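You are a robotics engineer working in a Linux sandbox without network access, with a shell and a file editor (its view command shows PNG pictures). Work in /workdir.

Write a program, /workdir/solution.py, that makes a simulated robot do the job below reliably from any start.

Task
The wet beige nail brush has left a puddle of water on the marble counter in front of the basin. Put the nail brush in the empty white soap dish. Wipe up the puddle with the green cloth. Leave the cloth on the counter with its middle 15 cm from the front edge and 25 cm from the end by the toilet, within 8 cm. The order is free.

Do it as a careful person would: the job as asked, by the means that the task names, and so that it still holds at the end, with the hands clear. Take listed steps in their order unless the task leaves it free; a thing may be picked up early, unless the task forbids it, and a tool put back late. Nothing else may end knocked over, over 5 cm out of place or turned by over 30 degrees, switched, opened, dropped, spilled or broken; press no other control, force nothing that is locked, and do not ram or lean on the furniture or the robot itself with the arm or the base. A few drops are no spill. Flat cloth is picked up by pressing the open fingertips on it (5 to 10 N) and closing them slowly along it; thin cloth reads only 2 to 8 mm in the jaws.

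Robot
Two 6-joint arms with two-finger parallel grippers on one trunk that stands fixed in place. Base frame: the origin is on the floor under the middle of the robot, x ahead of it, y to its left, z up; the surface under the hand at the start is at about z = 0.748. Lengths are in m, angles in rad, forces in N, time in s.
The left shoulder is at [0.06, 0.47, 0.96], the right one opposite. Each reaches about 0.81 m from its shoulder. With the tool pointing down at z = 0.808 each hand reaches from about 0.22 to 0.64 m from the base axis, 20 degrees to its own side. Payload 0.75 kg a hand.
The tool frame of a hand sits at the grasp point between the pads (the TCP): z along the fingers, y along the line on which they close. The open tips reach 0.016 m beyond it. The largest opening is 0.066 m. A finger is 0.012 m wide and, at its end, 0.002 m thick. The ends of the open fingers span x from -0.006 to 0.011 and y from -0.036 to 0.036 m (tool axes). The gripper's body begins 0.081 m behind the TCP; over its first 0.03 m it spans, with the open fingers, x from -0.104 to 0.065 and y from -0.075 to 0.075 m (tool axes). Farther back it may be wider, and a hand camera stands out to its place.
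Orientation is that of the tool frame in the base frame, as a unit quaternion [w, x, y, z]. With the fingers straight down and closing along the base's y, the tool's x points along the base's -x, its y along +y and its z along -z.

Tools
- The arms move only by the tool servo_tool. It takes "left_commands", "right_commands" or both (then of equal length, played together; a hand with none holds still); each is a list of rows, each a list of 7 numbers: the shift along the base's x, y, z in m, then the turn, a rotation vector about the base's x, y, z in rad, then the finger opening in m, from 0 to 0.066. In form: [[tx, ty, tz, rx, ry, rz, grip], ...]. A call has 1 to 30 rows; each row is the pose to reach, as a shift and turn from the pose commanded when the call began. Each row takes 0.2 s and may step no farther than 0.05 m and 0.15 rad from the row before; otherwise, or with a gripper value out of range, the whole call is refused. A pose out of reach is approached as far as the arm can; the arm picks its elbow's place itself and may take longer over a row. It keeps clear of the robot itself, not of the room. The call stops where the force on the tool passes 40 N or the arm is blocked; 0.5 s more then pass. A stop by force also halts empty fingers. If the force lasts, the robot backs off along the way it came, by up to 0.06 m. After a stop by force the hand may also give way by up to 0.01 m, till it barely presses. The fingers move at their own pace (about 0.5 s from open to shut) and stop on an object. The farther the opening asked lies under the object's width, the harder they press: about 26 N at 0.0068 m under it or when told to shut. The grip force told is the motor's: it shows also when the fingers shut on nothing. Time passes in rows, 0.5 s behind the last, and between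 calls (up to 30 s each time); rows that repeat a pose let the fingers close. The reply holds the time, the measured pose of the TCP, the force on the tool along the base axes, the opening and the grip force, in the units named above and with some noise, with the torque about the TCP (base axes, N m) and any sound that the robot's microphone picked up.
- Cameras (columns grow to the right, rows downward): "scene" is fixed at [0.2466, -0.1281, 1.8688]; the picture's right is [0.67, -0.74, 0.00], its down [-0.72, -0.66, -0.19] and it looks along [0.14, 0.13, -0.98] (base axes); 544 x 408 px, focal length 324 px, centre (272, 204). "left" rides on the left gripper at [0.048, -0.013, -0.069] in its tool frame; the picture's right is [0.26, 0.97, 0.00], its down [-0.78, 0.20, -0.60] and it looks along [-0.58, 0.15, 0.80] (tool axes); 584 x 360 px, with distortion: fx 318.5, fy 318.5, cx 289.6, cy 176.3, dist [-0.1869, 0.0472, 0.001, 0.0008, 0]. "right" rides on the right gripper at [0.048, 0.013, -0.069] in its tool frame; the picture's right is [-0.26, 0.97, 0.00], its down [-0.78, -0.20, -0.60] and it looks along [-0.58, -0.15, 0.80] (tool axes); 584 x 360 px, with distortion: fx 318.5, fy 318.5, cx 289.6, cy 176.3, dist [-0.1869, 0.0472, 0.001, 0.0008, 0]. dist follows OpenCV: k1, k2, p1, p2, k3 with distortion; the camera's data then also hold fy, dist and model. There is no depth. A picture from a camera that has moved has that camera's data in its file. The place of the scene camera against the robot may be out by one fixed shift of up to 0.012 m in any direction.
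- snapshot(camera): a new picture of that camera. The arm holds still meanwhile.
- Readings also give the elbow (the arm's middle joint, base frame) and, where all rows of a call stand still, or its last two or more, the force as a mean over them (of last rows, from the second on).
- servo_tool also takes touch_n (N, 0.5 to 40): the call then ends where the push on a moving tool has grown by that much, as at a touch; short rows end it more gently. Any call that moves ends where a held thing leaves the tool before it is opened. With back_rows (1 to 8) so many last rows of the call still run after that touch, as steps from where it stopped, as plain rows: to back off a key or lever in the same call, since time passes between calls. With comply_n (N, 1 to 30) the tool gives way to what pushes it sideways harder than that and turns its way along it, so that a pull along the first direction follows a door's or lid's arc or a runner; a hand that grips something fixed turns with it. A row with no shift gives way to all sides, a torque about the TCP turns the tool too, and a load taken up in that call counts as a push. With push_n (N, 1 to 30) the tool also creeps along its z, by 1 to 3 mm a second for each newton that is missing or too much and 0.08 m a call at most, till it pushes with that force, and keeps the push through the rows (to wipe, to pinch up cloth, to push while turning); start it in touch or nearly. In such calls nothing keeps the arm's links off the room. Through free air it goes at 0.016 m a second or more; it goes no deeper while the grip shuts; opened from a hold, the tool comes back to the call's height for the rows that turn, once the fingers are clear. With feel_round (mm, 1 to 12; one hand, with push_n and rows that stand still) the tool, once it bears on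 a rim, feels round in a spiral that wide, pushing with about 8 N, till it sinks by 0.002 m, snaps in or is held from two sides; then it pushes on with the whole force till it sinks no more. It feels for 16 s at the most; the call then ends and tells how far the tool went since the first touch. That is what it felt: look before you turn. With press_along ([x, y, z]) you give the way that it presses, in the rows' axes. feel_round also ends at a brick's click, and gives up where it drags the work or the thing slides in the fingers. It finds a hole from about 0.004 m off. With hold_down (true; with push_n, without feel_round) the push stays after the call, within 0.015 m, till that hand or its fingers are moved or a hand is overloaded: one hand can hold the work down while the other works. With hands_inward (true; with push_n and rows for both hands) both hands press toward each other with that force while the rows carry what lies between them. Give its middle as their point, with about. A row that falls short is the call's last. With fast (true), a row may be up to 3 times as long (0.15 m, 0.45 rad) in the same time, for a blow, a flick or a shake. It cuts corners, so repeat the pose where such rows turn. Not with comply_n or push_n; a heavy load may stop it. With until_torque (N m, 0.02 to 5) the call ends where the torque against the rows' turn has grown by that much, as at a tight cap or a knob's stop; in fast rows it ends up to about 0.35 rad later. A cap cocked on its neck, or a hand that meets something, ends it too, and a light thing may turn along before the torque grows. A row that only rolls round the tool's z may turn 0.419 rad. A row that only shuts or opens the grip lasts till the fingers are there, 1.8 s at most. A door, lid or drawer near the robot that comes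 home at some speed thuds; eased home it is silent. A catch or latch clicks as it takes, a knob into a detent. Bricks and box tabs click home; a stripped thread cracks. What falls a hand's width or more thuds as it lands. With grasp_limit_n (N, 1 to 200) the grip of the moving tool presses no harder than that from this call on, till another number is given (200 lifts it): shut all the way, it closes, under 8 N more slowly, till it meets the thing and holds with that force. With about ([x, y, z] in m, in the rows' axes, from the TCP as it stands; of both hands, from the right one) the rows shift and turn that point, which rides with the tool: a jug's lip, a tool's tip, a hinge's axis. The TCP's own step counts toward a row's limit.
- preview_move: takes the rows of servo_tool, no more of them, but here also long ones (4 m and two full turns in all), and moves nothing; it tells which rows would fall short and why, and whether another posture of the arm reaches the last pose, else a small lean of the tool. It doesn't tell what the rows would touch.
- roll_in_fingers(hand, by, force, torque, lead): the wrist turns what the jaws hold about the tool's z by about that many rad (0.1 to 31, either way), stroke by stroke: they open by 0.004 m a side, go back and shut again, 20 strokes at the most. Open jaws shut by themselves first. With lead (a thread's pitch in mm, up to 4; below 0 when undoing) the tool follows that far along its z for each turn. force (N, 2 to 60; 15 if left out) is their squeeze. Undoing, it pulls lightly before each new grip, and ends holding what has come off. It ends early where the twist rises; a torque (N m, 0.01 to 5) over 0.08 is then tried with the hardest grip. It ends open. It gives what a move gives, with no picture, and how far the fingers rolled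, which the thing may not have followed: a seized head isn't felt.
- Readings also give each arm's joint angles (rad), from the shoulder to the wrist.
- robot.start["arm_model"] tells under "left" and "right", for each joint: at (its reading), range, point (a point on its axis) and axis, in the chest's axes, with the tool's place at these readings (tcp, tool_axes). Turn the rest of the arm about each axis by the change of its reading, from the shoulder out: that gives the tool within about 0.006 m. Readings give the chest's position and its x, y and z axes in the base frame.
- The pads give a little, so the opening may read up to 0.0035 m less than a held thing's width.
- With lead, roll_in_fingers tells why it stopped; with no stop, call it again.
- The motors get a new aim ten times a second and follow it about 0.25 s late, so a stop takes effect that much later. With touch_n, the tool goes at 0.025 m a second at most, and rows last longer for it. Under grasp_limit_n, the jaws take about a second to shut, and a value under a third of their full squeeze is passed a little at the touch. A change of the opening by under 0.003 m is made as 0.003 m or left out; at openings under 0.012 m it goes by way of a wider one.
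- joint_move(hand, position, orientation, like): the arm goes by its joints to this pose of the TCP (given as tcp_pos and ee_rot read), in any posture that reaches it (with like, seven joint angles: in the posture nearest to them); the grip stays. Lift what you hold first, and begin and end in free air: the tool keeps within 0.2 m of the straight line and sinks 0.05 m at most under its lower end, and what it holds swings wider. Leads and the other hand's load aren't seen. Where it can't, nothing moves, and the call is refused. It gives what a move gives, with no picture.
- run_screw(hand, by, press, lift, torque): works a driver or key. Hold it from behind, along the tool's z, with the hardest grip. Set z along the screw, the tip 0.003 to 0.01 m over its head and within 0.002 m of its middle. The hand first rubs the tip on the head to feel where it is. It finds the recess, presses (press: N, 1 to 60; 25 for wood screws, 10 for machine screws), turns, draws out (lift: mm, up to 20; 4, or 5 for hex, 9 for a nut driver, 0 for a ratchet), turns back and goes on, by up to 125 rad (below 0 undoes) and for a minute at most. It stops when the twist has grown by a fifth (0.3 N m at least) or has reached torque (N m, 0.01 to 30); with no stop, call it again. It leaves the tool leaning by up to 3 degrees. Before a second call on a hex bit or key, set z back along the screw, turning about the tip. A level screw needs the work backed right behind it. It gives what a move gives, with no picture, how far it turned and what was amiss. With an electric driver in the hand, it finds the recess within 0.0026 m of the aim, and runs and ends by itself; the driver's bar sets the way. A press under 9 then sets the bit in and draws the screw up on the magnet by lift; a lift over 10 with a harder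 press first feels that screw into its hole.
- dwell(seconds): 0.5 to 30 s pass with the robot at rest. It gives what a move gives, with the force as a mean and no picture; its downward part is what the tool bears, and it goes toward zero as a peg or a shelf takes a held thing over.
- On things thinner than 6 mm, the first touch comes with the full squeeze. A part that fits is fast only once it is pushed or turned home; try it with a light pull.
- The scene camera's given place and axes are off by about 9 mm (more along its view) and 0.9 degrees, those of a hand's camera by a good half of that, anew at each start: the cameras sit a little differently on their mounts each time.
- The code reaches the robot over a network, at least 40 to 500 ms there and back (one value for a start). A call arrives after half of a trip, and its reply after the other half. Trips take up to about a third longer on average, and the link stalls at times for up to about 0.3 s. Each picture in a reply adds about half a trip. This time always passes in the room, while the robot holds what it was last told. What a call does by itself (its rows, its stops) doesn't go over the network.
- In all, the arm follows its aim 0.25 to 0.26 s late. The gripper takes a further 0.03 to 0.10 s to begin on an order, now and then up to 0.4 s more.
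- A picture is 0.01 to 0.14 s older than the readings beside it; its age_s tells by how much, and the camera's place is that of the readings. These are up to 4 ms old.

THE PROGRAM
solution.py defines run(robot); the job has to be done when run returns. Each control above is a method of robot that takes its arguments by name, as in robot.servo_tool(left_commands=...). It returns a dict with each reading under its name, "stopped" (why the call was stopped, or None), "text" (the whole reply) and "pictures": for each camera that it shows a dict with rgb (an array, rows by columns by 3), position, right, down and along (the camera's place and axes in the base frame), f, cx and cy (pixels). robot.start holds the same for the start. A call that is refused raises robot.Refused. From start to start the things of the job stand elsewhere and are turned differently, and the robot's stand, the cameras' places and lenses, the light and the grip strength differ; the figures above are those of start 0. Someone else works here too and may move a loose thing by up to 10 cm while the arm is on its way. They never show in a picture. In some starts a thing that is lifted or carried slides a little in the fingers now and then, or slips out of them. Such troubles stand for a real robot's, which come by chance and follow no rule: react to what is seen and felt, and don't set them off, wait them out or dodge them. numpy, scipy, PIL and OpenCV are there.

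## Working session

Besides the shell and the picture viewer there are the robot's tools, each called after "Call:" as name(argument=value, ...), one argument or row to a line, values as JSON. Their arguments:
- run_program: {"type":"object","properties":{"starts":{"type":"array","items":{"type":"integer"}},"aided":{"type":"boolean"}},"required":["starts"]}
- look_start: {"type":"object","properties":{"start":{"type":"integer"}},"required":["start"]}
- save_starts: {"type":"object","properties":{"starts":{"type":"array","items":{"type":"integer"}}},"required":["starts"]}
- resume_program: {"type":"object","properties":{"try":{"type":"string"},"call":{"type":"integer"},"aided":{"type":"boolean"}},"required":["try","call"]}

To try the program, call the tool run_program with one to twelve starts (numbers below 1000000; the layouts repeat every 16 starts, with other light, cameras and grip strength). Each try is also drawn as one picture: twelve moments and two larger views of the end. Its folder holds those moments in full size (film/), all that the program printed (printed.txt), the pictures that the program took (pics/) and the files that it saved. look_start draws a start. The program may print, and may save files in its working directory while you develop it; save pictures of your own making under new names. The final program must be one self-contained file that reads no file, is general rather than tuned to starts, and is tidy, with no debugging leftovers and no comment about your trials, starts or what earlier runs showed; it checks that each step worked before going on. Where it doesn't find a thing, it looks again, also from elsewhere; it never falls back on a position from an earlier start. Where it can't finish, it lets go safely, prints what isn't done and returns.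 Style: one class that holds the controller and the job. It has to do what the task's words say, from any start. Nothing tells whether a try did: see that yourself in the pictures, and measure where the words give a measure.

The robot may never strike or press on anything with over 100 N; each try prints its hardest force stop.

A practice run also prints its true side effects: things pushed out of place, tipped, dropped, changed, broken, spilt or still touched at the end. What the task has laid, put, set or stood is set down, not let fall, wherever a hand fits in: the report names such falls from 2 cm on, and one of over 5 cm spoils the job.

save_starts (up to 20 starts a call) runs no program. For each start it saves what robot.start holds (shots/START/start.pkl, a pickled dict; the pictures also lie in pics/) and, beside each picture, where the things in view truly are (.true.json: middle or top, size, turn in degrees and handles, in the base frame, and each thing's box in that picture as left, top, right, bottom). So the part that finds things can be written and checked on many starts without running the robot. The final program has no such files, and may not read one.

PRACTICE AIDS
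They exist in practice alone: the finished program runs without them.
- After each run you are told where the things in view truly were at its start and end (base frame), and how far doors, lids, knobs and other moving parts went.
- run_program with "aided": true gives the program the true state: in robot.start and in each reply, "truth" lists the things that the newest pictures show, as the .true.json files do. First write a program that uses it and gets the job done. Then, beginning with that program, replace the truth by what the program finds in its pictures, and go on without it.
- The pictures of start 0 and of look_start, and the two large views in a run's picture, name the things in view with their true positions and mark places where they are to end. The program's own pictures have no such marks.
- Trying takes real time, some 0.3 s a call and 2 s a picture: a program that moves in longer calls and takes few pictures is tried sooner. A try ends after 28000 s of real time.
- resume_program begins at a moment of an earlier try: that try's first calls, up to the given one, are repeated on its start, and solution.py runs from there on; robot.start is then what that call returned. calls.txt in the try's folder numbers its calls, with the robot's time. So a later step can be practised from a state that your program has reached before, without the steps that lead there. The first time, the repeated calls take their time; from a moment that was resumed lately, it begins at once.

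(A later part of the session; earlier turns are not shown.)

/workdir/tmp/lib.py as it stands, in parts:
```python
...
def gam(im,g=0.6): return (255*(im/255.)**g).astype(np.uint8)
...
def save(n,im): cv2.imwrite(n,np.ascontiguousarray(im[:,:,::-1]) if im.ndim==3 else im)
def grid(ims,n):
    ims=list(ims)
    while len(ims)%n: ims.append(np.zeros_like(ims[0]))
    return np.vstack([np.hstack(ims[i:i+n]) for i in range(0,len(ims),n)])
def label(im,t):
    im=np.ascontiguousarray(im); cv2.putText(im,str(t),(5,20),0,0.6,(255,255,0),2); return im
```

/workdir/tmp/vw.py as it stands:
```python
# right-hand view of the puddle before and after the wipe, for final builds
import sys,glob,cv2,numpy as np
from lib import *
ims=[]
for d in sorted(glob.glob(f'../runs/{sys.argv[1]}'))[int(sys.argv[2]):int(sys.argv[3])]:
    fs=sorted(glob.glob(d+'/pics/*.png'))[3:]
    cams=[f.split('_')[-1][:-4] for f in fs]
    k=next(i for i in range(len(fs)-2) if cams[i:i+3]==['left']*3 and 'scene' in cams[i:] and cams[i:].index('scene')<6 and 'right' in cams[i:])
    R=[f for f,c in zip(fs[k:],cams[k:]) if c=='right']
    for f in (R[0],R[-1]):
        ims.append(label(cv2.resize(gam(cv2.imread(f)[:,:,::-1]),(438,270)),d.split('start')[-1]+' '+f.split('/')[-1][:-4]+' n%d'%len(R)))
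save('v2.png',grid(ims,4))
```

View /workdir/tmp/v3.png

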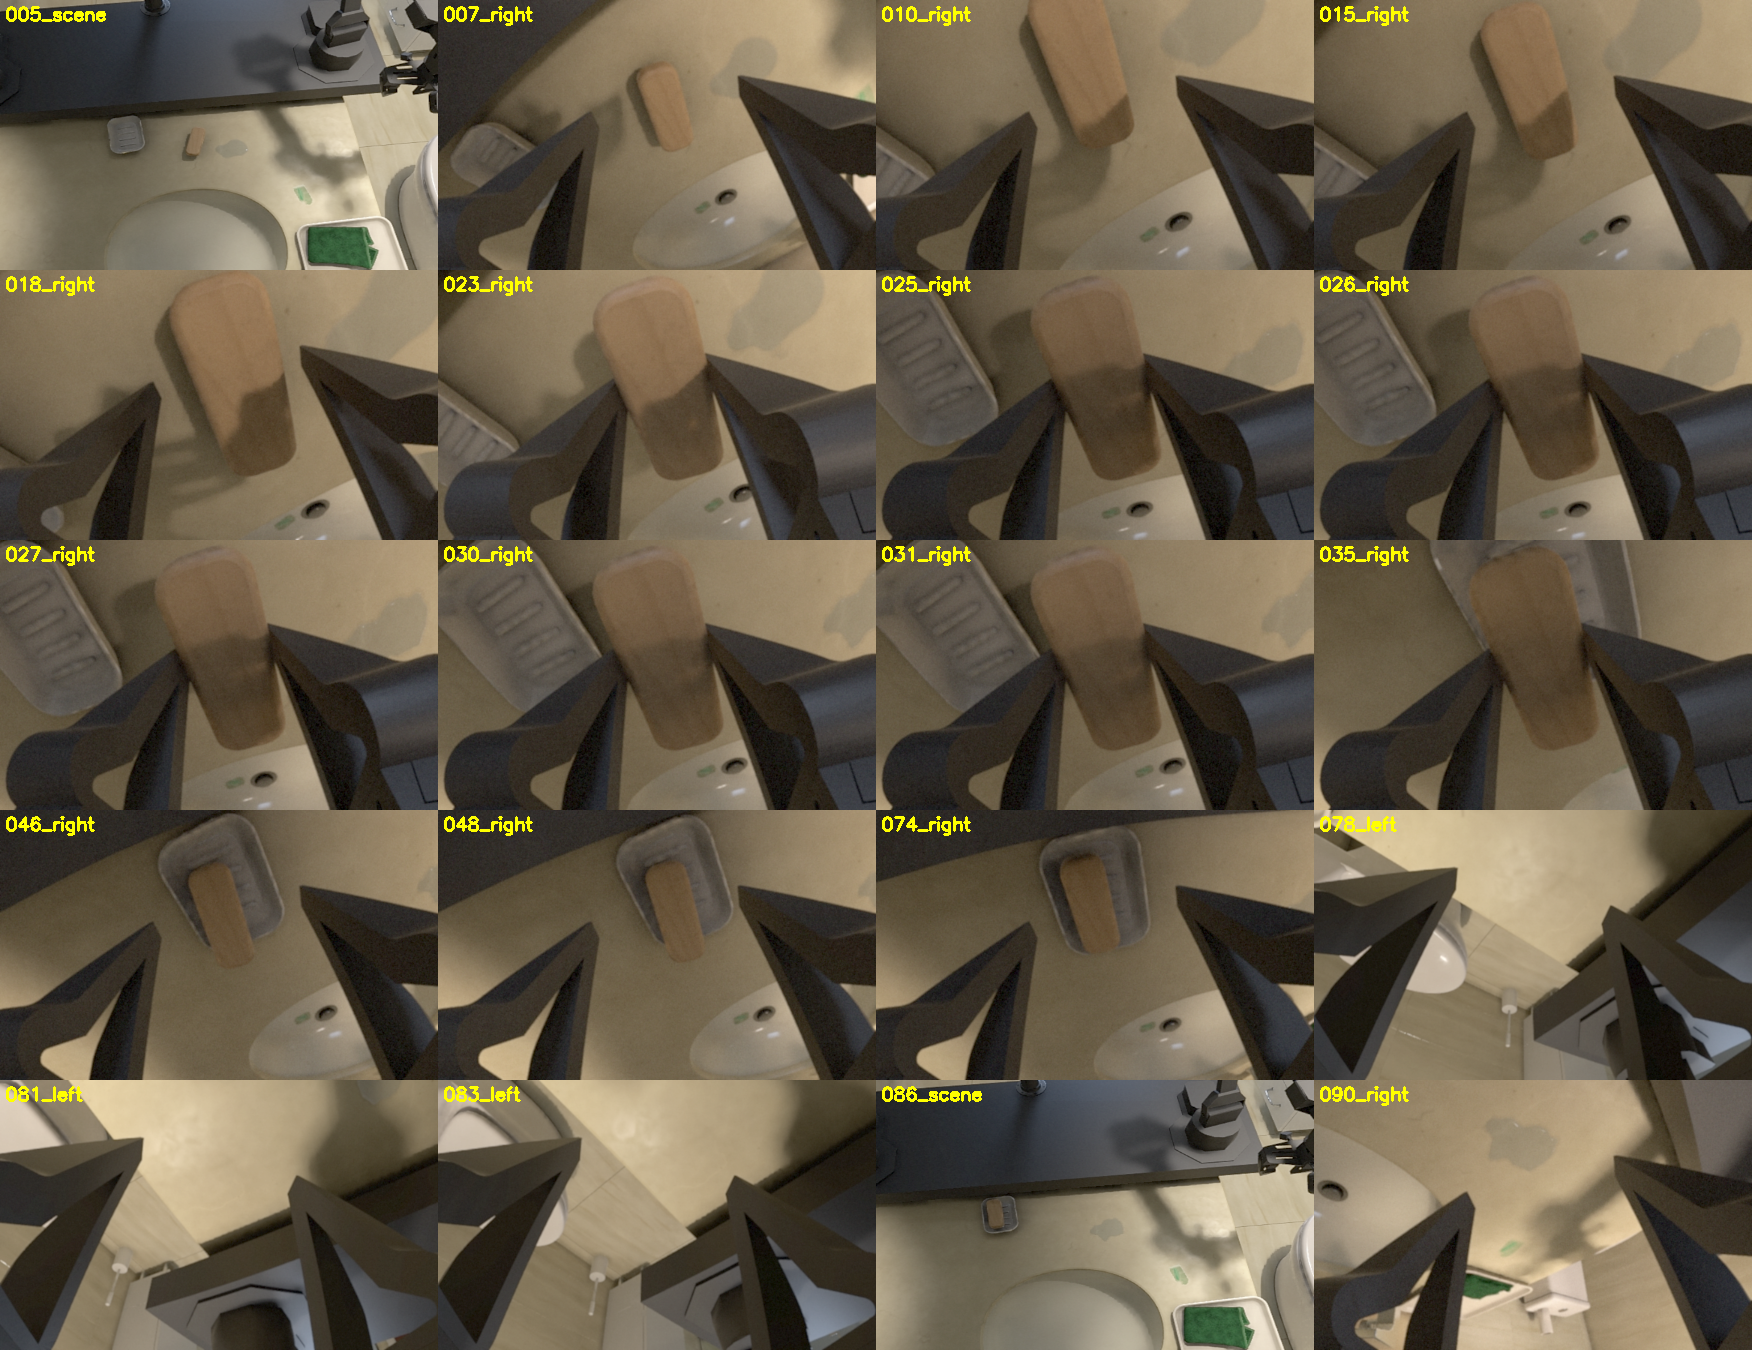

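View /workdir/tmp/v2.png

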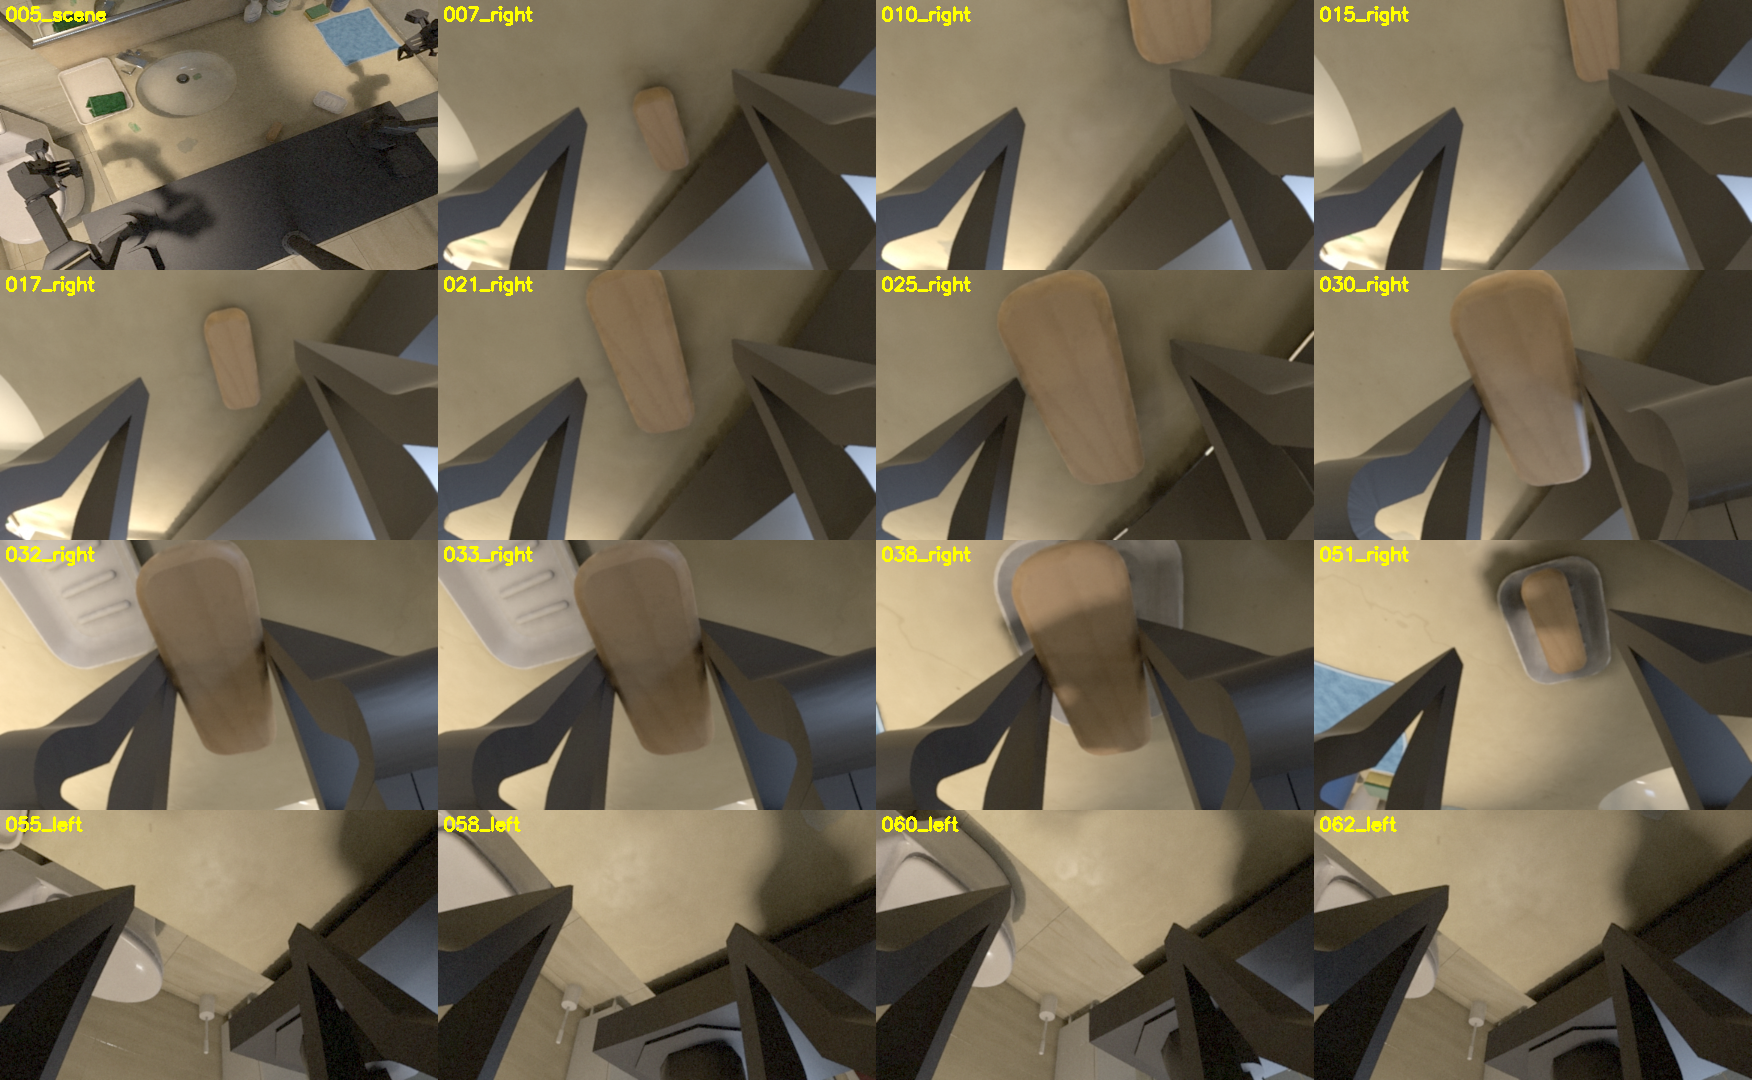

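Call:
run_program(
  starts=[150,151,152,153,154,155,156,157,158,159,160,161],
  aided=false,
)

```text
start 150: the program ran to its end; ended at 148 s after 88 calls; force stops 0; side effects: none; picture: runs/031_start150/film.png
truly, at the start (base frame, m): nail brush middle [0.268, 0.01, 0.765], turned 42.0 degrees; soap dish top [0.42, -0.214, 0.758], turned -43.0 degrees; green cloth middle [0.638, 0.372, 0.76], its own corners [[0.647, 0.46, 0.752], [0.696, 0.417, 0.754], [0.662, 0.467, 0.752], [0.618, 0.401, 0.757]], 21% lying open; counter front strip top [0.285, -0.2, 0.748], turned -90.0 degrees; soap dish middle [0.42, -0.214, 0.76], turned -43.0 degrees
truly, at the end (base frame, m): nail brush middle [0.425, -0.222, 0.774], turned -42.0 degrees; soap dish top [0.42, -0.214, 0.758], turned -43.0 degrees; green cloth middle [0.311, 0.277, 0.763], its own corners [[0.309, 0.337, 0.749], [0.355, 0.329, 0.749], [0.298, 0.348, 0.749], [0.293, 0.284, 0.771]], 15% lying open; counter front strip top [0.285, -0.2, 0.748], turned -90.0 degrees; blue cloth middle [0.559, -0.734, 0.749], its own corners [[0.412, -0.879, 0.749], [0.693, -0.881, 0.749], [0.701, -0.598, 0.749], [0.419, -0.595, 0.749]], 100% lying open
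truly, parts that move: pop-up drain stopper slides from 0 (shut) to 10 (open) mm: -0 at the start, -0 to -0 on the way, -0 at the end; tap lever turns from 0 (shut) to 40 (open) degrees: -0 at the start, -0 to -0 on the way, -0 at the end; tap temperature dial turns from 0 (shut) to 90 (open) degrees: 0 at the start, 0 to 0 on the way, 0 at the end

start 151: the program ran to its end; ended at 167 s after 86 calls; force stops 0; side effects: none; picture: runs/031_start151/film.png
truly, at the start (base frame, m): nail brush middle [0.374, -0.097, 0.765], turned -128.0 degrees; soap dish top [0.376, -0.289, 0.758], turned 80.0 degrees; green cloth middle [0.638, 0.372, 0.76], its own corners [[0.647, 0.46, 0.752], [0.696, 0.417, 0.754], [0.662, 0.467, 0.752], [0.618, 0.401, 0.757]], 21% lying open; counter front strip top [0.285, -0.2, 0.748], turned -90.0 degrees; soap dish middle [0.376, -0.289, 0.76], turned 80.0 degrees; white tray middle [0.73, 0.4, 0.756], turned -88.0 degrees; tap lever middle [0.798, 0.197, 0.844], turned to -0.0 degrees (shut 0.0, open 40.0); tap temperature dial middle [0.817, 0.196, 0.836], turned to 0.0 degrees (shut 0.0, open 90.0)
truly, at the end (base frame, m): nail brush middle [0.375, -0.295, 0.774], turned -97.0 degrees; soap dish top [0.376, -0.289, 0.758], turned 80.0 degrees; green cloth middle [0.312, 0.267, 0.762], its own corners [[0.316, 0.325, 0.749], [0.357, 0.314, 0.749], [0.301, 0.334, 0.749], [0.295, 0.278, 0.769]], 15% lying open; counter front strip top [0.285, -0.2, 0.748], turned -90.0 degrees; blue cloth middle [0.559, -0.734, 0.749], its own corners [[0.412, -0.879, 0.749], [0.693, -0.881, 0.749], [0.701, -0.598, 0.749], [0.42, -0.595, 0.749]], 100% lying open; soap dish middle [0.376, -0.289, 0.76], turned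 80.0 degrees
truly, parts that move: tap lever turns from 0 (shut) to 40 (open) degrees: -0 at the start, -0 to -0 on the way, -0 at the end; tap temperature dial turns from 0 (shut) to 90 (open) degrees: 0 at the start, 0 to 0 on the way, 0 at the end; pop-up drain stopper slides from 0 (shut) to 10 (open) mm: -0 at the start, -0 to -0 on the way, -0 at the end

start 152: the program ran to its end; ended at 138 s after 94 calls; force stops 0; side effects: none; picture: runs/031_start152/film.png
truly, at the start (base frame, m): nail brush middle [0.444, -0.028, 0.765], turned 93.0 degrees; soap dish top [0.43, -0.23, 0.758], turned 64.0 degrees; green cloth middle [0.688, 0.372, 0.76], its own corners [[0.697, 0.46, 0.752], [0.746, 0.417, 0.754], [0.712, 0.467, 0.752], [0.668, 0.401, 0.757]], 21% lying open; counter front strip top [0.335, -0.2, 0.748], turned -90.0 degrees; blue cloth middle [0.609, -0.734, 0.749], its own corners [[0.462, -0.879, 0.749], [0.743, -0.881, 0.749], [0.751, -0.598, 0.749], [0.47, -0.595, 0.749]], 100% lying open
truly, at the end (base frame, m): nail brush middle [0.438, -0.223, 0.774], turned 62.0 degrees; soap dish top [0.431, -0.229, 0.758], turned 64.0 degrees; green cloth middle [0.333, 0.257, 0.763], its own corners [[0.315, 0.316, 0.75], [0.374, 0.311, 0.749], [0.313, 0.327, 0.75], [0.315, 0.268, 0.764]], 16% lying open; counter front strip top [0.335, -0.2, 0.748], turned -90.0 degrees; blue cloth middle [0.609, -0.734, 0.749], its own corners [[0.462, -0.879, 0.749], [0.743, -0.881, 0.749], [0.751, -0.598, 0.749], [0.47, -0.595, 0.749]], 100% lying open; towel ring middle [0.156, 0.385, 0.604], turned to 0.0 degrees (shut 0.0, open 100.0)
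truly, parts that move: towel ring turns from 0 (shut) to 100 (open) degrees: 0 at the start, 0 to 0 on the way, 0 at the end; pop-up drain stopper slides from 0 (shut) to 10 (open) mm: -0 at the start, -0 to -0 on the way, -0 at the end; tap lever turns from 0 (shut) to 40 (open) degrees: -0 at the start, -0 to -0 on the way, -0 at the end; tap temperature dial turns from 0 (shut) to 90 (open) degrees: 0 at the start, 0 to 0 on the way, 0 at the end

start 153: the program ran to its end; ended at 151 s after 93 calls; force stops 0; side effects: none; picture: runs/031_start153/film.png
truly, at the start (base frame, m): nail brush middle [0.237, -0.372, 0.765], turned 135.0 degrees; soap dish top [0.438, -0.354, 0.758], turned -119.0 degrees; green cloth middle [0.688, 0.322, 0.76], its own corners [[0.697, 0.41, 0.752], [0.746, 0.367, 0.754], [0.712, 0.417, 0.752], [0.668, 0.351, 0.757]], 21% lying open; counter front strip top [0.335, -0.25, 0.748], turned -90.0 degrees; soap dish middle [0.438, -0.354, 0.76], turned -119.0 degrees
truly, at the end (base frame, m): nail brush middle [0.434, -0.355, 0.774], turned -114.0 degrees; soap dish top [0.438, -0.354, 0.758], turned -119.0 degrees; green cloth middle [0.336, 0.213, 0.764], its own corners [[0.309, 0.263, 0.75], [0.365, 0.26, 0.749], [0.309, 0.268, 0.751], [0.318, 0.227, 0.774]], 14% lying open; counter front strip top [0.335, -0.25, 0.748], turned -90.0 degrees; soap dish middle [0.438, -0.354, 0.76], turned -119.0 degrees; blue cloth middle [0.609, -0.784, 0.749], its own corners [[0.462, -0.929, 0.749], [0.743, -0.931, 0.749], [0.751, -0.648, 0.749], [0.469, -0.645, 0.749]], 100% lying open
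truly, parts that move: top vanity drawer slides from 0 (shut) to 575 (open) mm: 0 at the start, 0 to 0 on the way, 0 at the end; towel ring turns from 0 (shut) to 100 (open) degrees: 0 at the start, 0 to 0 on the way, 0 at the end; tap lever turns from 0 (shut) to 40 (open) degrees: -0 at the start, -0 to -0 on the way, -0 at the end; tap temperature dial turns from 0 (shut) to 90 (open) degrees: 0 at the start, 0 to 0 on the way, 0 at the end; pop-up drain stopper slides from 0 (shut) to 10 (open) mm: -0 at the start, -0 to -0 on the way, -0 at the end

start 154: the program ran to its end; ended at 140 s after 97 calls; force stops 0; side effects: none; picture: runs/031_start154/film.png
truly, at the start (base frame, m): nail brush middle [0.441, -0.163, 0.765], turned 159.0 degrees; soap dish top [0.447, -0.309, 0.758], turned 157.0 degrees; green cloth middle [0.688, 0.422, 0.76], its own corners [[0.697, 0.51, 0.752], [0.746, 0.467, 0.754], [0.712, 0.517, 0.752], [0.668, 0.451, 0.757]], 21% lying open; counter front strip top [0.335, -0.15, 0.748], turned -90.0 degrees; soap dish middle [0.447, -0.309, 0.76], turned 157.0 degrees
truly, at the end (base frame, m): nail brush middle [0.451, -0.306, 0.774], turned 155.0 degrees; soap dish top [0.447, -0.309, 0.758], turned 157.0 degrees; green cloth middle [0.325, 0.306, 0.762], its own corners [[0.326, 0.361, 0.749], [0.368, 0.35, 0.749], [0.312, 0.371, 0.749], [0.311, 0.319, 0.762]], 16% lying open; counter front strip top [0.335, -0.15, 0.748], turned -90.0 degrees; blue cloth middle [0.609, -0.684, 0.749], its own corners [[0.462, -0.829, 0.749], [0.743, -0.831, 0.749], [0.751, -0.548, 0.749], [0.47, -0.545, 0.749]], 100% lying open; soap dish middle [0.447, -0.309, 0.76], turned 157.0 degrees; towel ring middle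 [0.156, 0.435, 0.604], turned to 0.0 degrees (shut 0.0, open 100.0)
truly, parts that move: towel ring turns from 0 (shut) to 100 (open) degrees: 0 at the start, 0 to 0 on the way, 0 at the end; pop-up drain stopper slides from 0 (shut) to 10 (open) mm: -0 at the start, -0 to -0 on the way, -0 at the end; soap pump bottle pump slides from 0 (shut) to 13 (open) mm: -0 at the start, -0 to -0 on the way, -0 at the end; tap lever turns from 0 (shut) to 40 (open) degrees: -0 at the start, -0 to -0 on the way, -0 at the end; tap temperature dial turns from 0 (shut) to 90 (open) degrees: 0 at the start, 0 to 0 on the way, 0 at the end

start 155: the program ran to its end; ended at 168 s after 112 calls; force stops 0; side effects: none; picture: runs/031_start155/film.png
truly, at the start (base frame, m): nail brush middle [0.295, 0.073, 0.765], turned 163.0 degrees; soap dish top [0.249, -0.108, 0.758], turned 6.0 degrees; green cloth middle [0.638, 0.372, 0.76], its own corners [[0.647, 0.46, 0.752], [0.696, 0.417, 0.754], [0.662, 0.467, 0.752], [0.618, 0.401, 0.757]], 21% lying open; counter front strip top [0.285, -0.2, 0.748], turned -90.0 degrees; soap dish middle [0.249, -0.108, 0.76], turned 6.0 degrees; white tray middle [0.73, 0.4, 0.756], turned -88.0 degrees
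truly, at the end (base frame, m): nail brush middle [0.249, -0.12, 0.774], turned -174.0 degrees; soap dish top [0.249, -0.112, 0.758], turned 5.0 degrees; green cloth middle [0.317, 0.266, 0.765], its own corners [[0.325, 0.314, 0.749], [0.364, 0.296, 0.749], [0.313, 0.326, 0.749], [0.297, 0.278, 0.779]], 13% lying open; counter front strip top [0.285, -0.2, 0.748], turned -90.0 degrees; blue cloth middle [0.559, -0.734, 0.749], its own corners [[0.412, -0.879, 0.749], [0.693, -0.881, 0.749], [0.701, -0.598, 0.749], [0.42, -0.595, 0.749]], 100% lying open
truly, parts that move: tap lever turns from 0 (shut) to 40 (open) degrees: -0 at the start, -0 to -0 on the way, -0 at the end; tap temperature dial turns from 0 (shut) to 90 (open) degrees: 0 at the start, 0 to 0 on the way, 0 at the end; pop-up drain stopper slides from 0 (shut) to 10 (open) mm: -0 at the start, -0 to -0 on the way, -0 at the end

start 156: the program ran to its end; ended at 139 s after 95 calls; force stops 0; side effects: none; picture: runs/031_start156/film.png
truly, at the start (base frame, m): nail brush middle [0.357, -0.268, 0.765], turned 58.0 degrees; soap dish top [0.355, -0.465, 0.758], turned -141.0 degrees; green cloth middle [0.688, 0.372, 0.76], its own corners [[0.697, 0.46, 0.752], [0.746, 0.417, 0.754], [0.712, 0.467, 0.752], [0.668, 0.401, 0.757]], 21% lying open; counter front strip top [0.335, -0.2, 0.748], turned -90.0 degrees; soap dish middle [0.355, -0.465, 0.76], turned -141.0 degrees
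truly, at the end (base frame, m): nail brush middle [0.361, -0.468, 0.774], turned 41.0 degrees; soap dish top [0.355, -0.465, 0.758], turned -141.0 degrees; green cloth middle [0.345, 0.256, 0.76], its own corners [[0.331, 0.33, 0.75], [0.376, 0.305, 0.749], [0.338, 0.34, 0.749], [0.327, 0.269, 0.759]], 18% lying open; counter front strip top [0.335, -0.2, 0.748], turned -90.0 degrees; soap dish middle [0.355, -0.465, 0.76], turned -141.0 degrees; blue cloth middle [0.609, -0.734, 0.749], its own corners [[0.462, -0.879, 0.749], [0.743, -0.881, 0.749], [0.751, -0.598, 0.749], [0.469, -0.595, 0.749]], 100% lying open; towel ring middle [0.156, 0.385, 0.604], turned to 0.0 degrees (shut 0.0, open 100.0)
truly, parts that move: towel ring turns from 0 (shut) to 100 (open) degrees: 0 at the start, 0 to 0 on the way, 0 at the end; tap lever turns from 0 (shut) to 40 (open) degrees: -0 at the start, -0 to -0 on the way, -0 at the end; tap temperature dial turns from 0 (shut) to 90 (open) degrees: 0 at the start, 0 to 0 on the way, 0 at the end; pop-up drain stopper slides from 0 (shut) to 10 (open) mm: -0 at the start, -0 to -0 on the way, -0 at the end

start 157: the program ran to its end; ended at 162 s after 90 calls; force stops 0; side effects: none; picture: runs/031_start157/film.png
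truly, at the start (base frame, m): nail brush middle [0.236, -0.161, 0.765], turned -51.0 degrees; soap dish top [0.276, -0.432, 0.758], turned -145.0 degrees; green cloth middle [0.638, 0.372, 0.76], its own corners [[0.647, 0.46, 0.752], [0.696, 0.417, 0.754], [0.662, 0.467, 0.752], [0.618, 0.401, 0.757]], 21% lying open; counter front strip top [0.285, -0.2, 0.748], turned -90.0 degrees
truly, at the end (base frame, m): nail brush middle [0.268, -0.435, 0.774], turned -143.0 degrees; soap dish top [0.276, -0.432, 0.758], turned -145.0 degrees; green cloth middle [0.305, 0.267, 0.763], its own corners [[0.309, 0.323, 0.749], [0.348, 0.311, 0.749], [0.295, 0.334, 0.75], [0.285, 0.28, 0.768]], 15% lying open; counter front strip top [0.285, -0.2, 0.748], turned -90.0 degrees; soap dish middle [0.276, -0.432, 0.76], turned -145.0 degrees; blue cloth middle [0.559, -0.734, 0.749], its own corners [[0.412, -0.879, 0.749], [0.693, -0.881, 0.749], [0.701, -0.598, 0.749], [0.419, -0.595, 0.749]], 100% lying open
truly, parts that move: tap lever turns from 0 (shut) to 40 (open) degrees: -0 at the start, -0 to -0 on the way, -0 at the end; tap temperature dial turns from 0 (shut) to 90 (open) degrees: 0 at the start, 0 to 0 on the way, 0 at the end; pop-up drain stopper slides from 0 (shut) to 10 (open) mm: -0 at the start, -0 to -0 on the way, -0 at the end

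start 158: the program ran to its end; ended at 175 s after 87 calls; force stops 0; side effects: none; picture: runs/031_start158/film.png
truly, at the start (base frame, m): nail brush middle [0.346, 0.073, 0.765], turned -129.0 degrees; soap dish top [0.424, -0.157, 0.758], turned -155.0 degrees; green cloth middle [0.638, 0.422, 0.76], its own corners [[0.647, 0.51, 0.752], [0.696, 0.467, 0.754], [0.662, 0.517, 0.752], [0.618, 0.451, 0.757]], 21% lying open; counter front strip top [0.285, -0.15, 0.748], turned -90.0 degrees; soap dish middle [0.424, -0.157, 0.76], turned -155.0 degrees; white tray middle [0.73, 0.45, 0.756], turned -88.0 degrees; tap lever middle [0.798, 0.247, 0.844], turned to -0.0 degrees (shut 0.0, open 40.0)
truly, at the end (base frame, m): nail brush middle [0.417, -0.158, 0.774], turned -155.0 degrees; soap dish top [0.424, -0.157, 0.758], turned -155.0 degrees; green cloth middle [0.304, 0.309, 0.763], its own corners [[0.323, 0.36, 0.749], [0.358, 0.338, 0.749], [0.31, 0.377, 0.749], [0.283, 0.322, 0.77]], 15% lying open; counter front strip top [0.285, -0.15, 0.748], turned -90.0 degrees; blue cloth middle [0.559, -0.684, 0.749], its own corners [[0.412, -0.829, 0.749], [0.693, -0.831, 0.749], [0.701, -0.548, 0.749], [0.42, -0.545, 0.749]], 100% lying open
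truly, parts that move: tap lever turns from 0 (shut) to 40 (open) degrees: -0 at the start, -0 to -0 on the way, -0 at the end; pop-up drain stopper slides from 0 (shut) to 10 (open) mm: -0 at the start, -0 to -0 on the way, -0 at the end; tap temperature dial turns from 0 (shut) to 90 (open) degrees: 0 at the start, 0 to 0 on the way, 0 at the end

start 159: the program ran to its end; ended at 190 s after 104 calls; force stops 0; side effects: none; picture: runs/031_start159/film.png
truly, at the start (base frame, m): nail brush middle [0.33, -0.093, 0.765], turned 13.0 degrees; soap dish top [0.369, -0.226, 0.758], turned 22.0 degrees; green cloth middle [0.638, 0.372, 0.76], its own corners [[0.647, 0.46, 0.752], [0.696, 0.417, 0.754], [0.662, 0.467, 0.752], [0.618, 0.401, 0.757]], 21% lying open; counter front strip top [0.285, -0.2, 0.748], turned -90.0 degrees; soap dish middle [0.369, -0.226, 0.76], turned 22.0 degrees; white tray middle [0.73, 0.4, 0.756], turned -88.0 degrees
truly, at the end (base frame, m): nail brush middle [0.375, -0.232, 0.774], turned 15.0 degrees; soap dish top [0.37, -0.226, 0.758], turned 22.0 degrees; green cloth middle [0.32, 0.252, 0.764], its own corners [[0.314, 0.32, 0.749], [0.365, 0.291, 0.749], [0.319, 0.326, 0.754], [0.299, 0.272, 0.76]], 14% lying open; counter front strip top [0.285, -0.2, 0.748], turned -90.0 degrees; blue cloth middle [0.559, -0.734, 0.749], its own corners [[0.412, -0.879, 0.749], [0.693, -0.881, 0.749], [0.701, -0.598, 0.749], [0.42, -0.595, 0.749]], 100% lying open
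truly, parts that move: pop-up drain stopper slides from 0 (shut) to 10 (open) mm: -0 at the start, -0 to -0 on the way, -0 at the end

start 160: the program ran to its end; ended at 173 s after 104 calls; force stops 0; side effects: none; picture: runs/031_start160/film.png
truly, at the start (base frame, m): nail brush middle [0.248, -0.259, 0.765], turned -167.0 degrees; soap dish top [0.382, -0.428, 0.758], turned -174.0 degrees; green cloth middle [0.688, 0.322, 0.76], its own corners [[0.697, 0.41, 0.752], [0.746, 0.367, 0.754], [0.712, 0.417, 0.752], [0.668, 0.351, 0.757]], 21% lying open; counter front strip top [0.335, -0.25, 0.748], turned -90.0 degrees; soap dish middle [0.382, -0.428, 0.76], turned -174.0 degrees
truly, at the end (base frame, m): nail brush middle [0.387, -0.429, 0.774], turned -179.0 degrees; soap dish top [0.382, -0.428, 0.758], turned -174.0 degrees; green cloth middle [0.353, 0.216, 0.765], its own corners [[0.35, 0.269, 0.749], [0.389, 0.257, 0.749], [0.336, 0.275, 0.753], [0.335, 0.229, 0.776]], 14% lying open; counter front strip top [0.335, -0.25, 0.748], turned -90.0 degrees; soap dish middle [0.382, -0.428, 0.76], turned -174.0 degrees; blue cloth middle [0.609, -0.784, 0.749], its own corners [[0.462, -0.929, 0.749], [0.743, -0.931, 0.749], [0.751, -0.648, 0.749], [0.47, -0.645, 0.749]], 100% lying open
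truly, parts that move: towel ring turns from 0 (shut) to 100 (open) degrees: 0 at the start, 0 to 0 on the way, 0 at the end; tap lever turns from 0 (shut) to 40 (open) degrees: -0 at the start, -0 to -0 on the way, -0 at the end; tap temperature dial turns from 0 (shut) to 90 (open) degrees: 0 at the start, 0 to 0 on the way, 0 at the end; pop-up drain stopper slides from 0 (shut) to 10 (open) mm: -0 at the start, -0 to -0 on the way, -0 at the end

start 161: the program ran to its end; ended at 135 s after 86 calls; force stops 0; side effects: none; picture: runs/031_start161/film.png
truly, at the start (base frame, m): nail brush middle [0.346, -0.138, 0.765], turned -53.0 degrees; soap dish top [0.473, -0.387, 0.758], turned -145.0 degrees; green cloth middle [0.688, 0.372, 0.76], its own corners [[0.697, 0.46, 0.752], [0.746, 0.417, 0.754], [0.712, 0.467, 0.752], [0.668, 0.401, 0.757]], 21% lying open; counter front strip top [0.335, -0.2, 0.748], turned -90.0 degrees; soap dish middle [0.473, -0.387, 0.76], turned -145.0 degrees
truly, at the end (base frame, m): nail brush middle [0.481, -0.388, 0.774], turned 41.0 degrees; soap dish top [0.473, -0.387, 0.758], turned -145.0 degrees; green cloth middle [0.35, 0.26, 0.765], its own corners [[0.349, 0.322, 0.749], [0.394, 0.302, 0.749], [0.343, 0.326, 0.75], [0.329, 0.27, 0.769]], 14% lying open; counter front strip top [0.335, -0.2, 0.748], turned -90.0 degrees; soap dish middle [0.473, -0.387, 0.76], turned -145.0 degrees; blue cloth middle [0.609, -0.734, 0.749], its own corners [[0.462, -0.879, 0.749], [0.743, -0.881, 0.749], [0.751, -0.598, 0.749], [0.469, -0.595, 0.749]], 100% lying open; towel ring middle [0.156, 0.385, 0.604], turned to 0.0 degrees (shut 0.0, open 100.0)
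truly, parts that move: towel ring turns from 0 (shut) to 100 (open) degrees: 0 at the start, 0 to 0 on the way, 0 at the end; soap pump bottle pump slides from 0 (shut) to 13 (open) mm: -0 at the start, -0 to -0 on the way, -0 at the end; tap lever turns from 0 (shut) to 40 (open) degrees: -0 at the start, -0 to -0 on the way, -0 at the end; tap temperature dial turns from 0 (shut) to 90 (open) degrees: 0 at the start, 0 to 0 on the way, 0 at the end; pop-up drain stopper slides from 0 (shut) to 10 (open) mm: -0 at the start, -0 to -0 on the way, -0 at the end
```

```bash
cd /workdir/tmp && cat ../runs/031_start*/printed.txt | head; python3 vw.py '031_*' 0 12; python3 -c "
import cv2; im=cv2.imread('v2.png'); cv2.imwrite('v2.png',cv2.resize(im,None,fx=.85,fy=.85,interpolation=cv2.INTER_AREA))"; for d in ../runs/03[01]_start*; do echo -n "${d##*start}: "; ls $d/pics/*.png | tail -n +4 | sed -E 's/.*_(.).*/\1/' | tr -d '\n'; echo; done; head -3 ../runs/031_start159/calls.txt; grep -v "servo_tool$\|snapshot$" ../runs/03[01]_start*/calls.txt | head
```

```text
138: ssrrrrrrrrllllssrsllrslss
139: ssrrrrrrrrrrrrrrlllsrsllrslss
140: ssrrrrrrrrrrlllsrsllrslss
141: ssrrrrrrrrrrrllllssrsllrslss
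142: ssrrrrrrrrlllsrsllrslss
143: ssrrrrrrrrrrrlllsrsllrslss
144: ssrrrrrrrrrlllsrsllrrslss
145: ssrrrrrrrrlllsrsllrslss
146: ssrrrrrrrrlllsrsllrslss
147: ssrrrrrrrrlllsrsllrslss
148: ssrrrrrrrrlllsrsllrslss
149: ssrrrrrrrrssrssrrrrrlllsrsllrslss
150: ssrrrrrrrrlllsrsllrslss
151: ssrrrrrrrrlllsrsllrslss
152: ssrrrrrrrrrrlllsrsllrslss
153: ssrrrrrrrrrrlllsrsllrslss
154: ssrrrrrrrrrrrrllllssrsllrslss
155: ssrrrrrrrrrrlllsrsllrslss
156: ssrrrrrrrrrrrlllsrsllrslss
157: ssrrrrrrrrllllssrsllrslss
158: ssrrrrrrrrlllsrsllrslss
159: ssrrrssrrrrrrrrlllsrsllrslss
160: ssrrrrssrrrrrrrrlllsrsllrslss
161: ssrrrrrrrrlllsrsllrslss
1 2.2 s servo_tool
2 6.2 s servo_tool
3 6.7 s snapshot
```

View /workdir/tmp/v2.png

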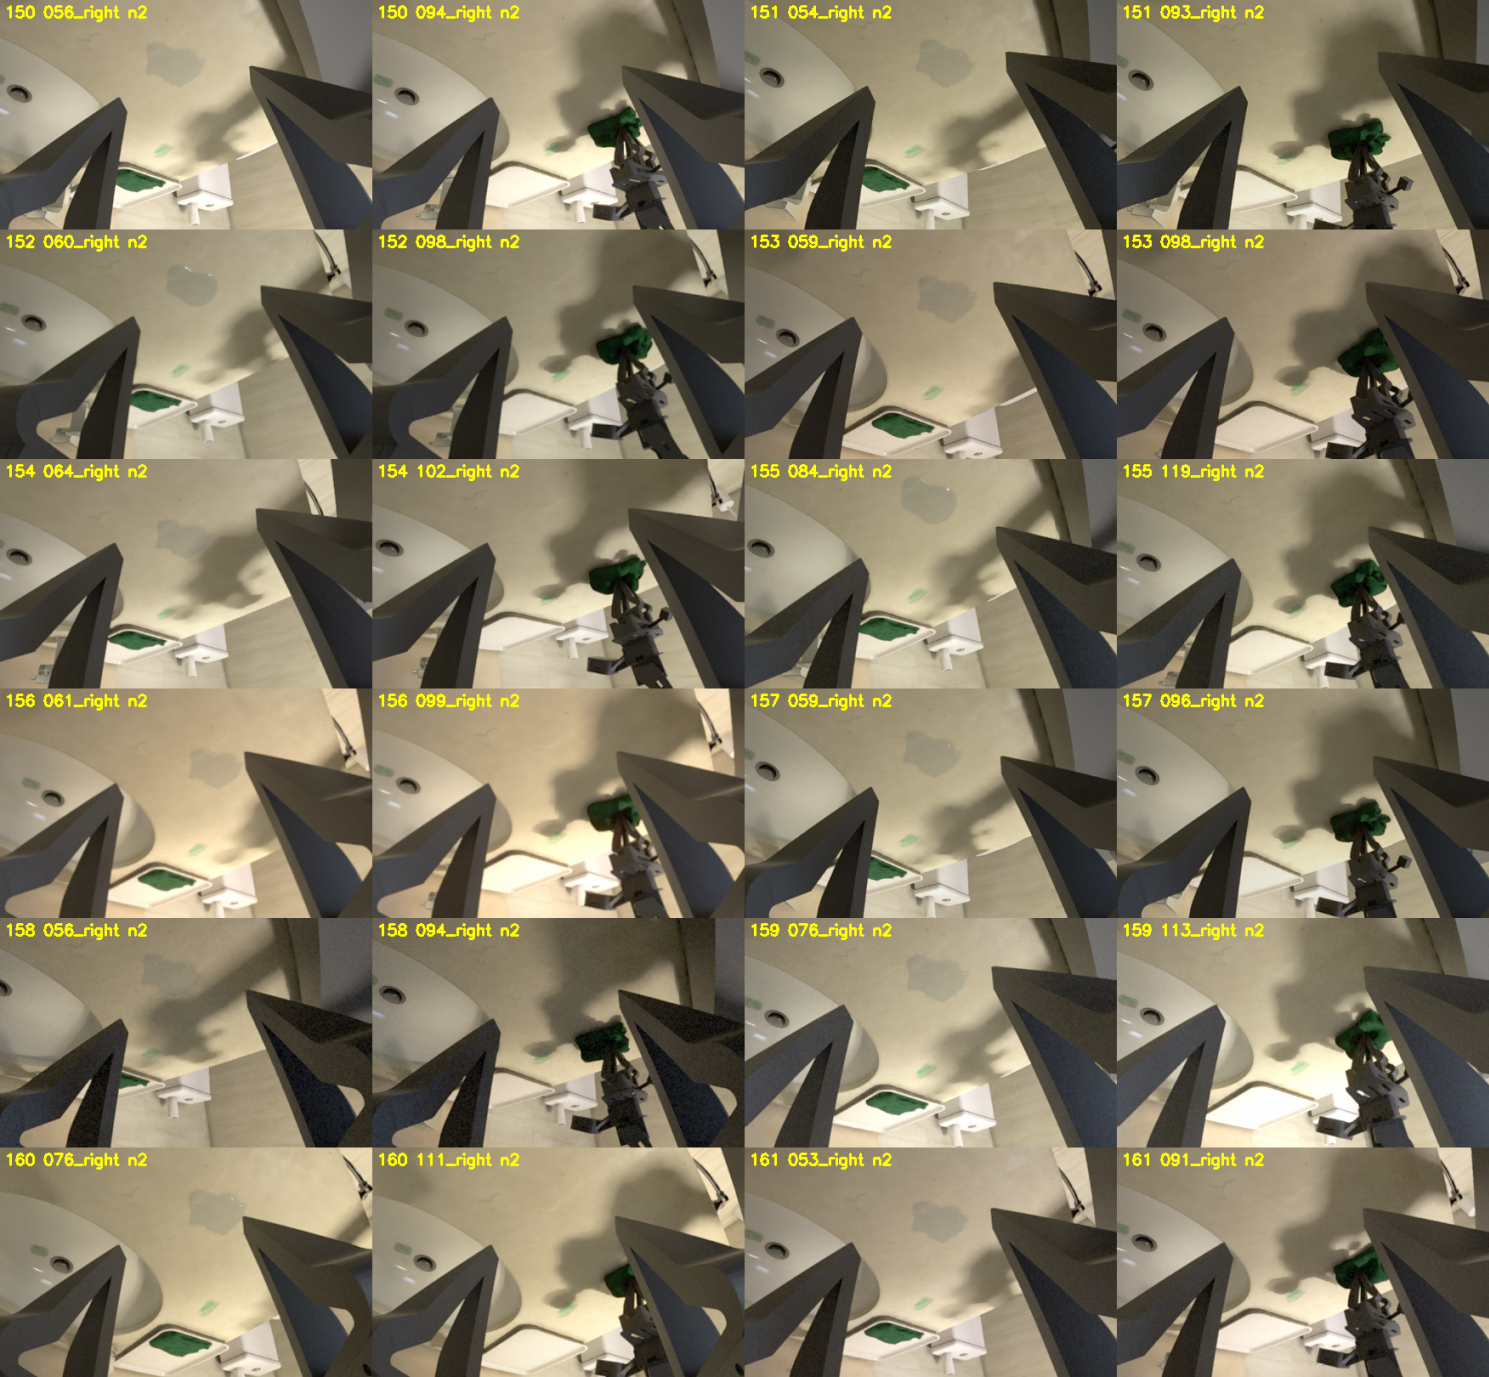

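```bash
cd /workdir/tmp && python3 - <<'EOF'
import glob,cv2,numpy as np
from lib import *
ims=[]
for s,idx in ((155,[7,9,11,12,13,14]),(159,[4,5,6,7,9,10]),(160,[4,5,7,8,10,11])):
    fs=sorted(glob.glob(f'../runs/031_start{s}/pics/*.png'))
    ims+=[label(cv2.resize(gam(cv2.imread(fs[i])[:,:,::-1]),(292,180),interpolation=cv2.INTER_AREA),f"{s} {fs[i].split('/')[-1][:-4]}") for i in idx]
save('v2.png',grid(ims,6))
EOF
sed -n 12,28p ../runs/031_start159/calls.txt | tr '\n' ';'; echo; sed -n 14,30p ../runs/031_start160/calls.txt | tr '\n' ';'; cd ..; cmp solution.py core.py && grep -n "open(\|pickle\|truth\|#" solution.py | cut -c1-150
```

```text
12 21.2 s servo_tool;13 23.4 s servo_tool;14 24.7 s servo_tool;15 26.1 s servo_tool;16 27.2 s servo_tool;17 28.5 s servo_tool;18 29.5 s servo_tool;19 33.2 s servo_tool;20 33.6 s snapshot;21 34.3 s snapshot;22 38.5 s servo_tool;23 38.9 s snapshot;24 41.1 s servo_tool;25 41.5 s snapshot;26 44.3 s servo_tool;27 45.5 s servo_tool;28 46.0 s snapshot;
14 21.4 s servo_tool;15 21.6 s snapshot;16 23.0 s servo_tool;17 24.4 s servo_tool;18 25.8 s servo_tool;19 26.7 s servo_tool;20 27.9 s servo_tool;21 30.9 s servo_tool;22 31.3 s snapshot;23 31.9 s snapshot;24 35.0 s servo_tool;25 35.2 s snapshot;26 37.3 s servo_tool;27 37.5 s snapshot;28 40.3 s servo_tool;29 41.5 s servo_tool;30 41.7 s snapshot;17:STRIP_DEPTH = 0.27                    # of the counter in front of the basin
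18:FROM_FRONT, FROM_END = 0.15, 0.25     # where the cloth is to end
20:# Outlines: size, corner radius, height over the counter, the tint that sets them off from it,
21:# and how clearly the part in sight has to show. The brush's are those of its wooden back.
27:CARRY_Z = COUNTER_Z + 0.078           # the held brush just clears the dish's rim
28:CLOTH_CARRY_Z = COUNTER_Z + 0.135     # the hanging cloth clears the tray's rim
33:STAND_X, STAND_Z = 0.187, 0.830       # front and top of the robot's stand, with a margin
35:# In tool axes: points on the gripper's hull, the outline of the open +y finger as the hand's
36:# camera sees it, and the places that this camera may have against its nominal one.
45:# ---------------------------------------------------------------- geometry
101:# ---------------------------------------------------------------- pictures
347:    # ------------------------------------------------------------ readings and looks
404:    # ------------------------------------------------------------ moves
509:    # ------------------------------------------------------------ the brush
556:                    raised, from_afar = raised + 0.012, True    # a finger has come down on something: grip higher
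561:                continue                    # from close by, a brush that leans or has rolled seems to lie elsewhere
648:                hold["carry_z"] += 0.04     # its low end has to clear the rim on the way to a new grip
702:    # ------------------------------------------------------------ the cloth and the puddle
821:    # ------------------------------------------------------------ the job
```

View /workdir/tmp/v2.png

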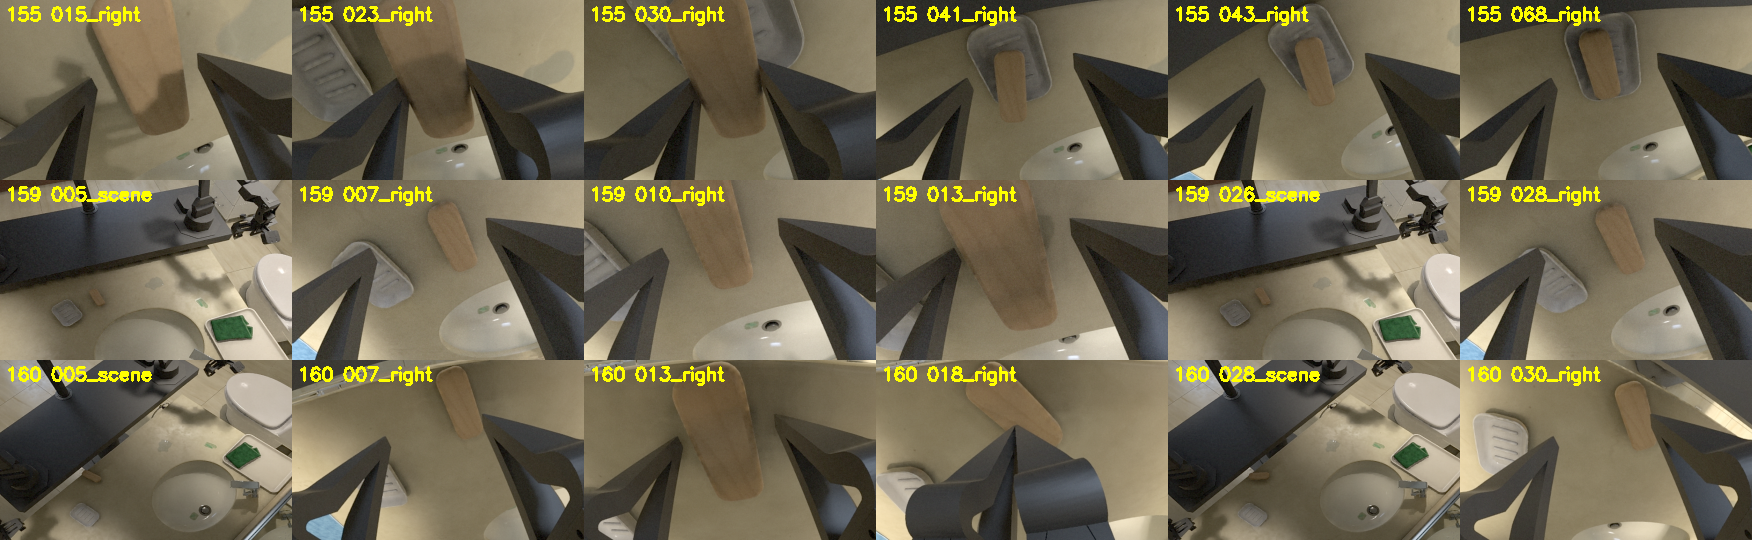

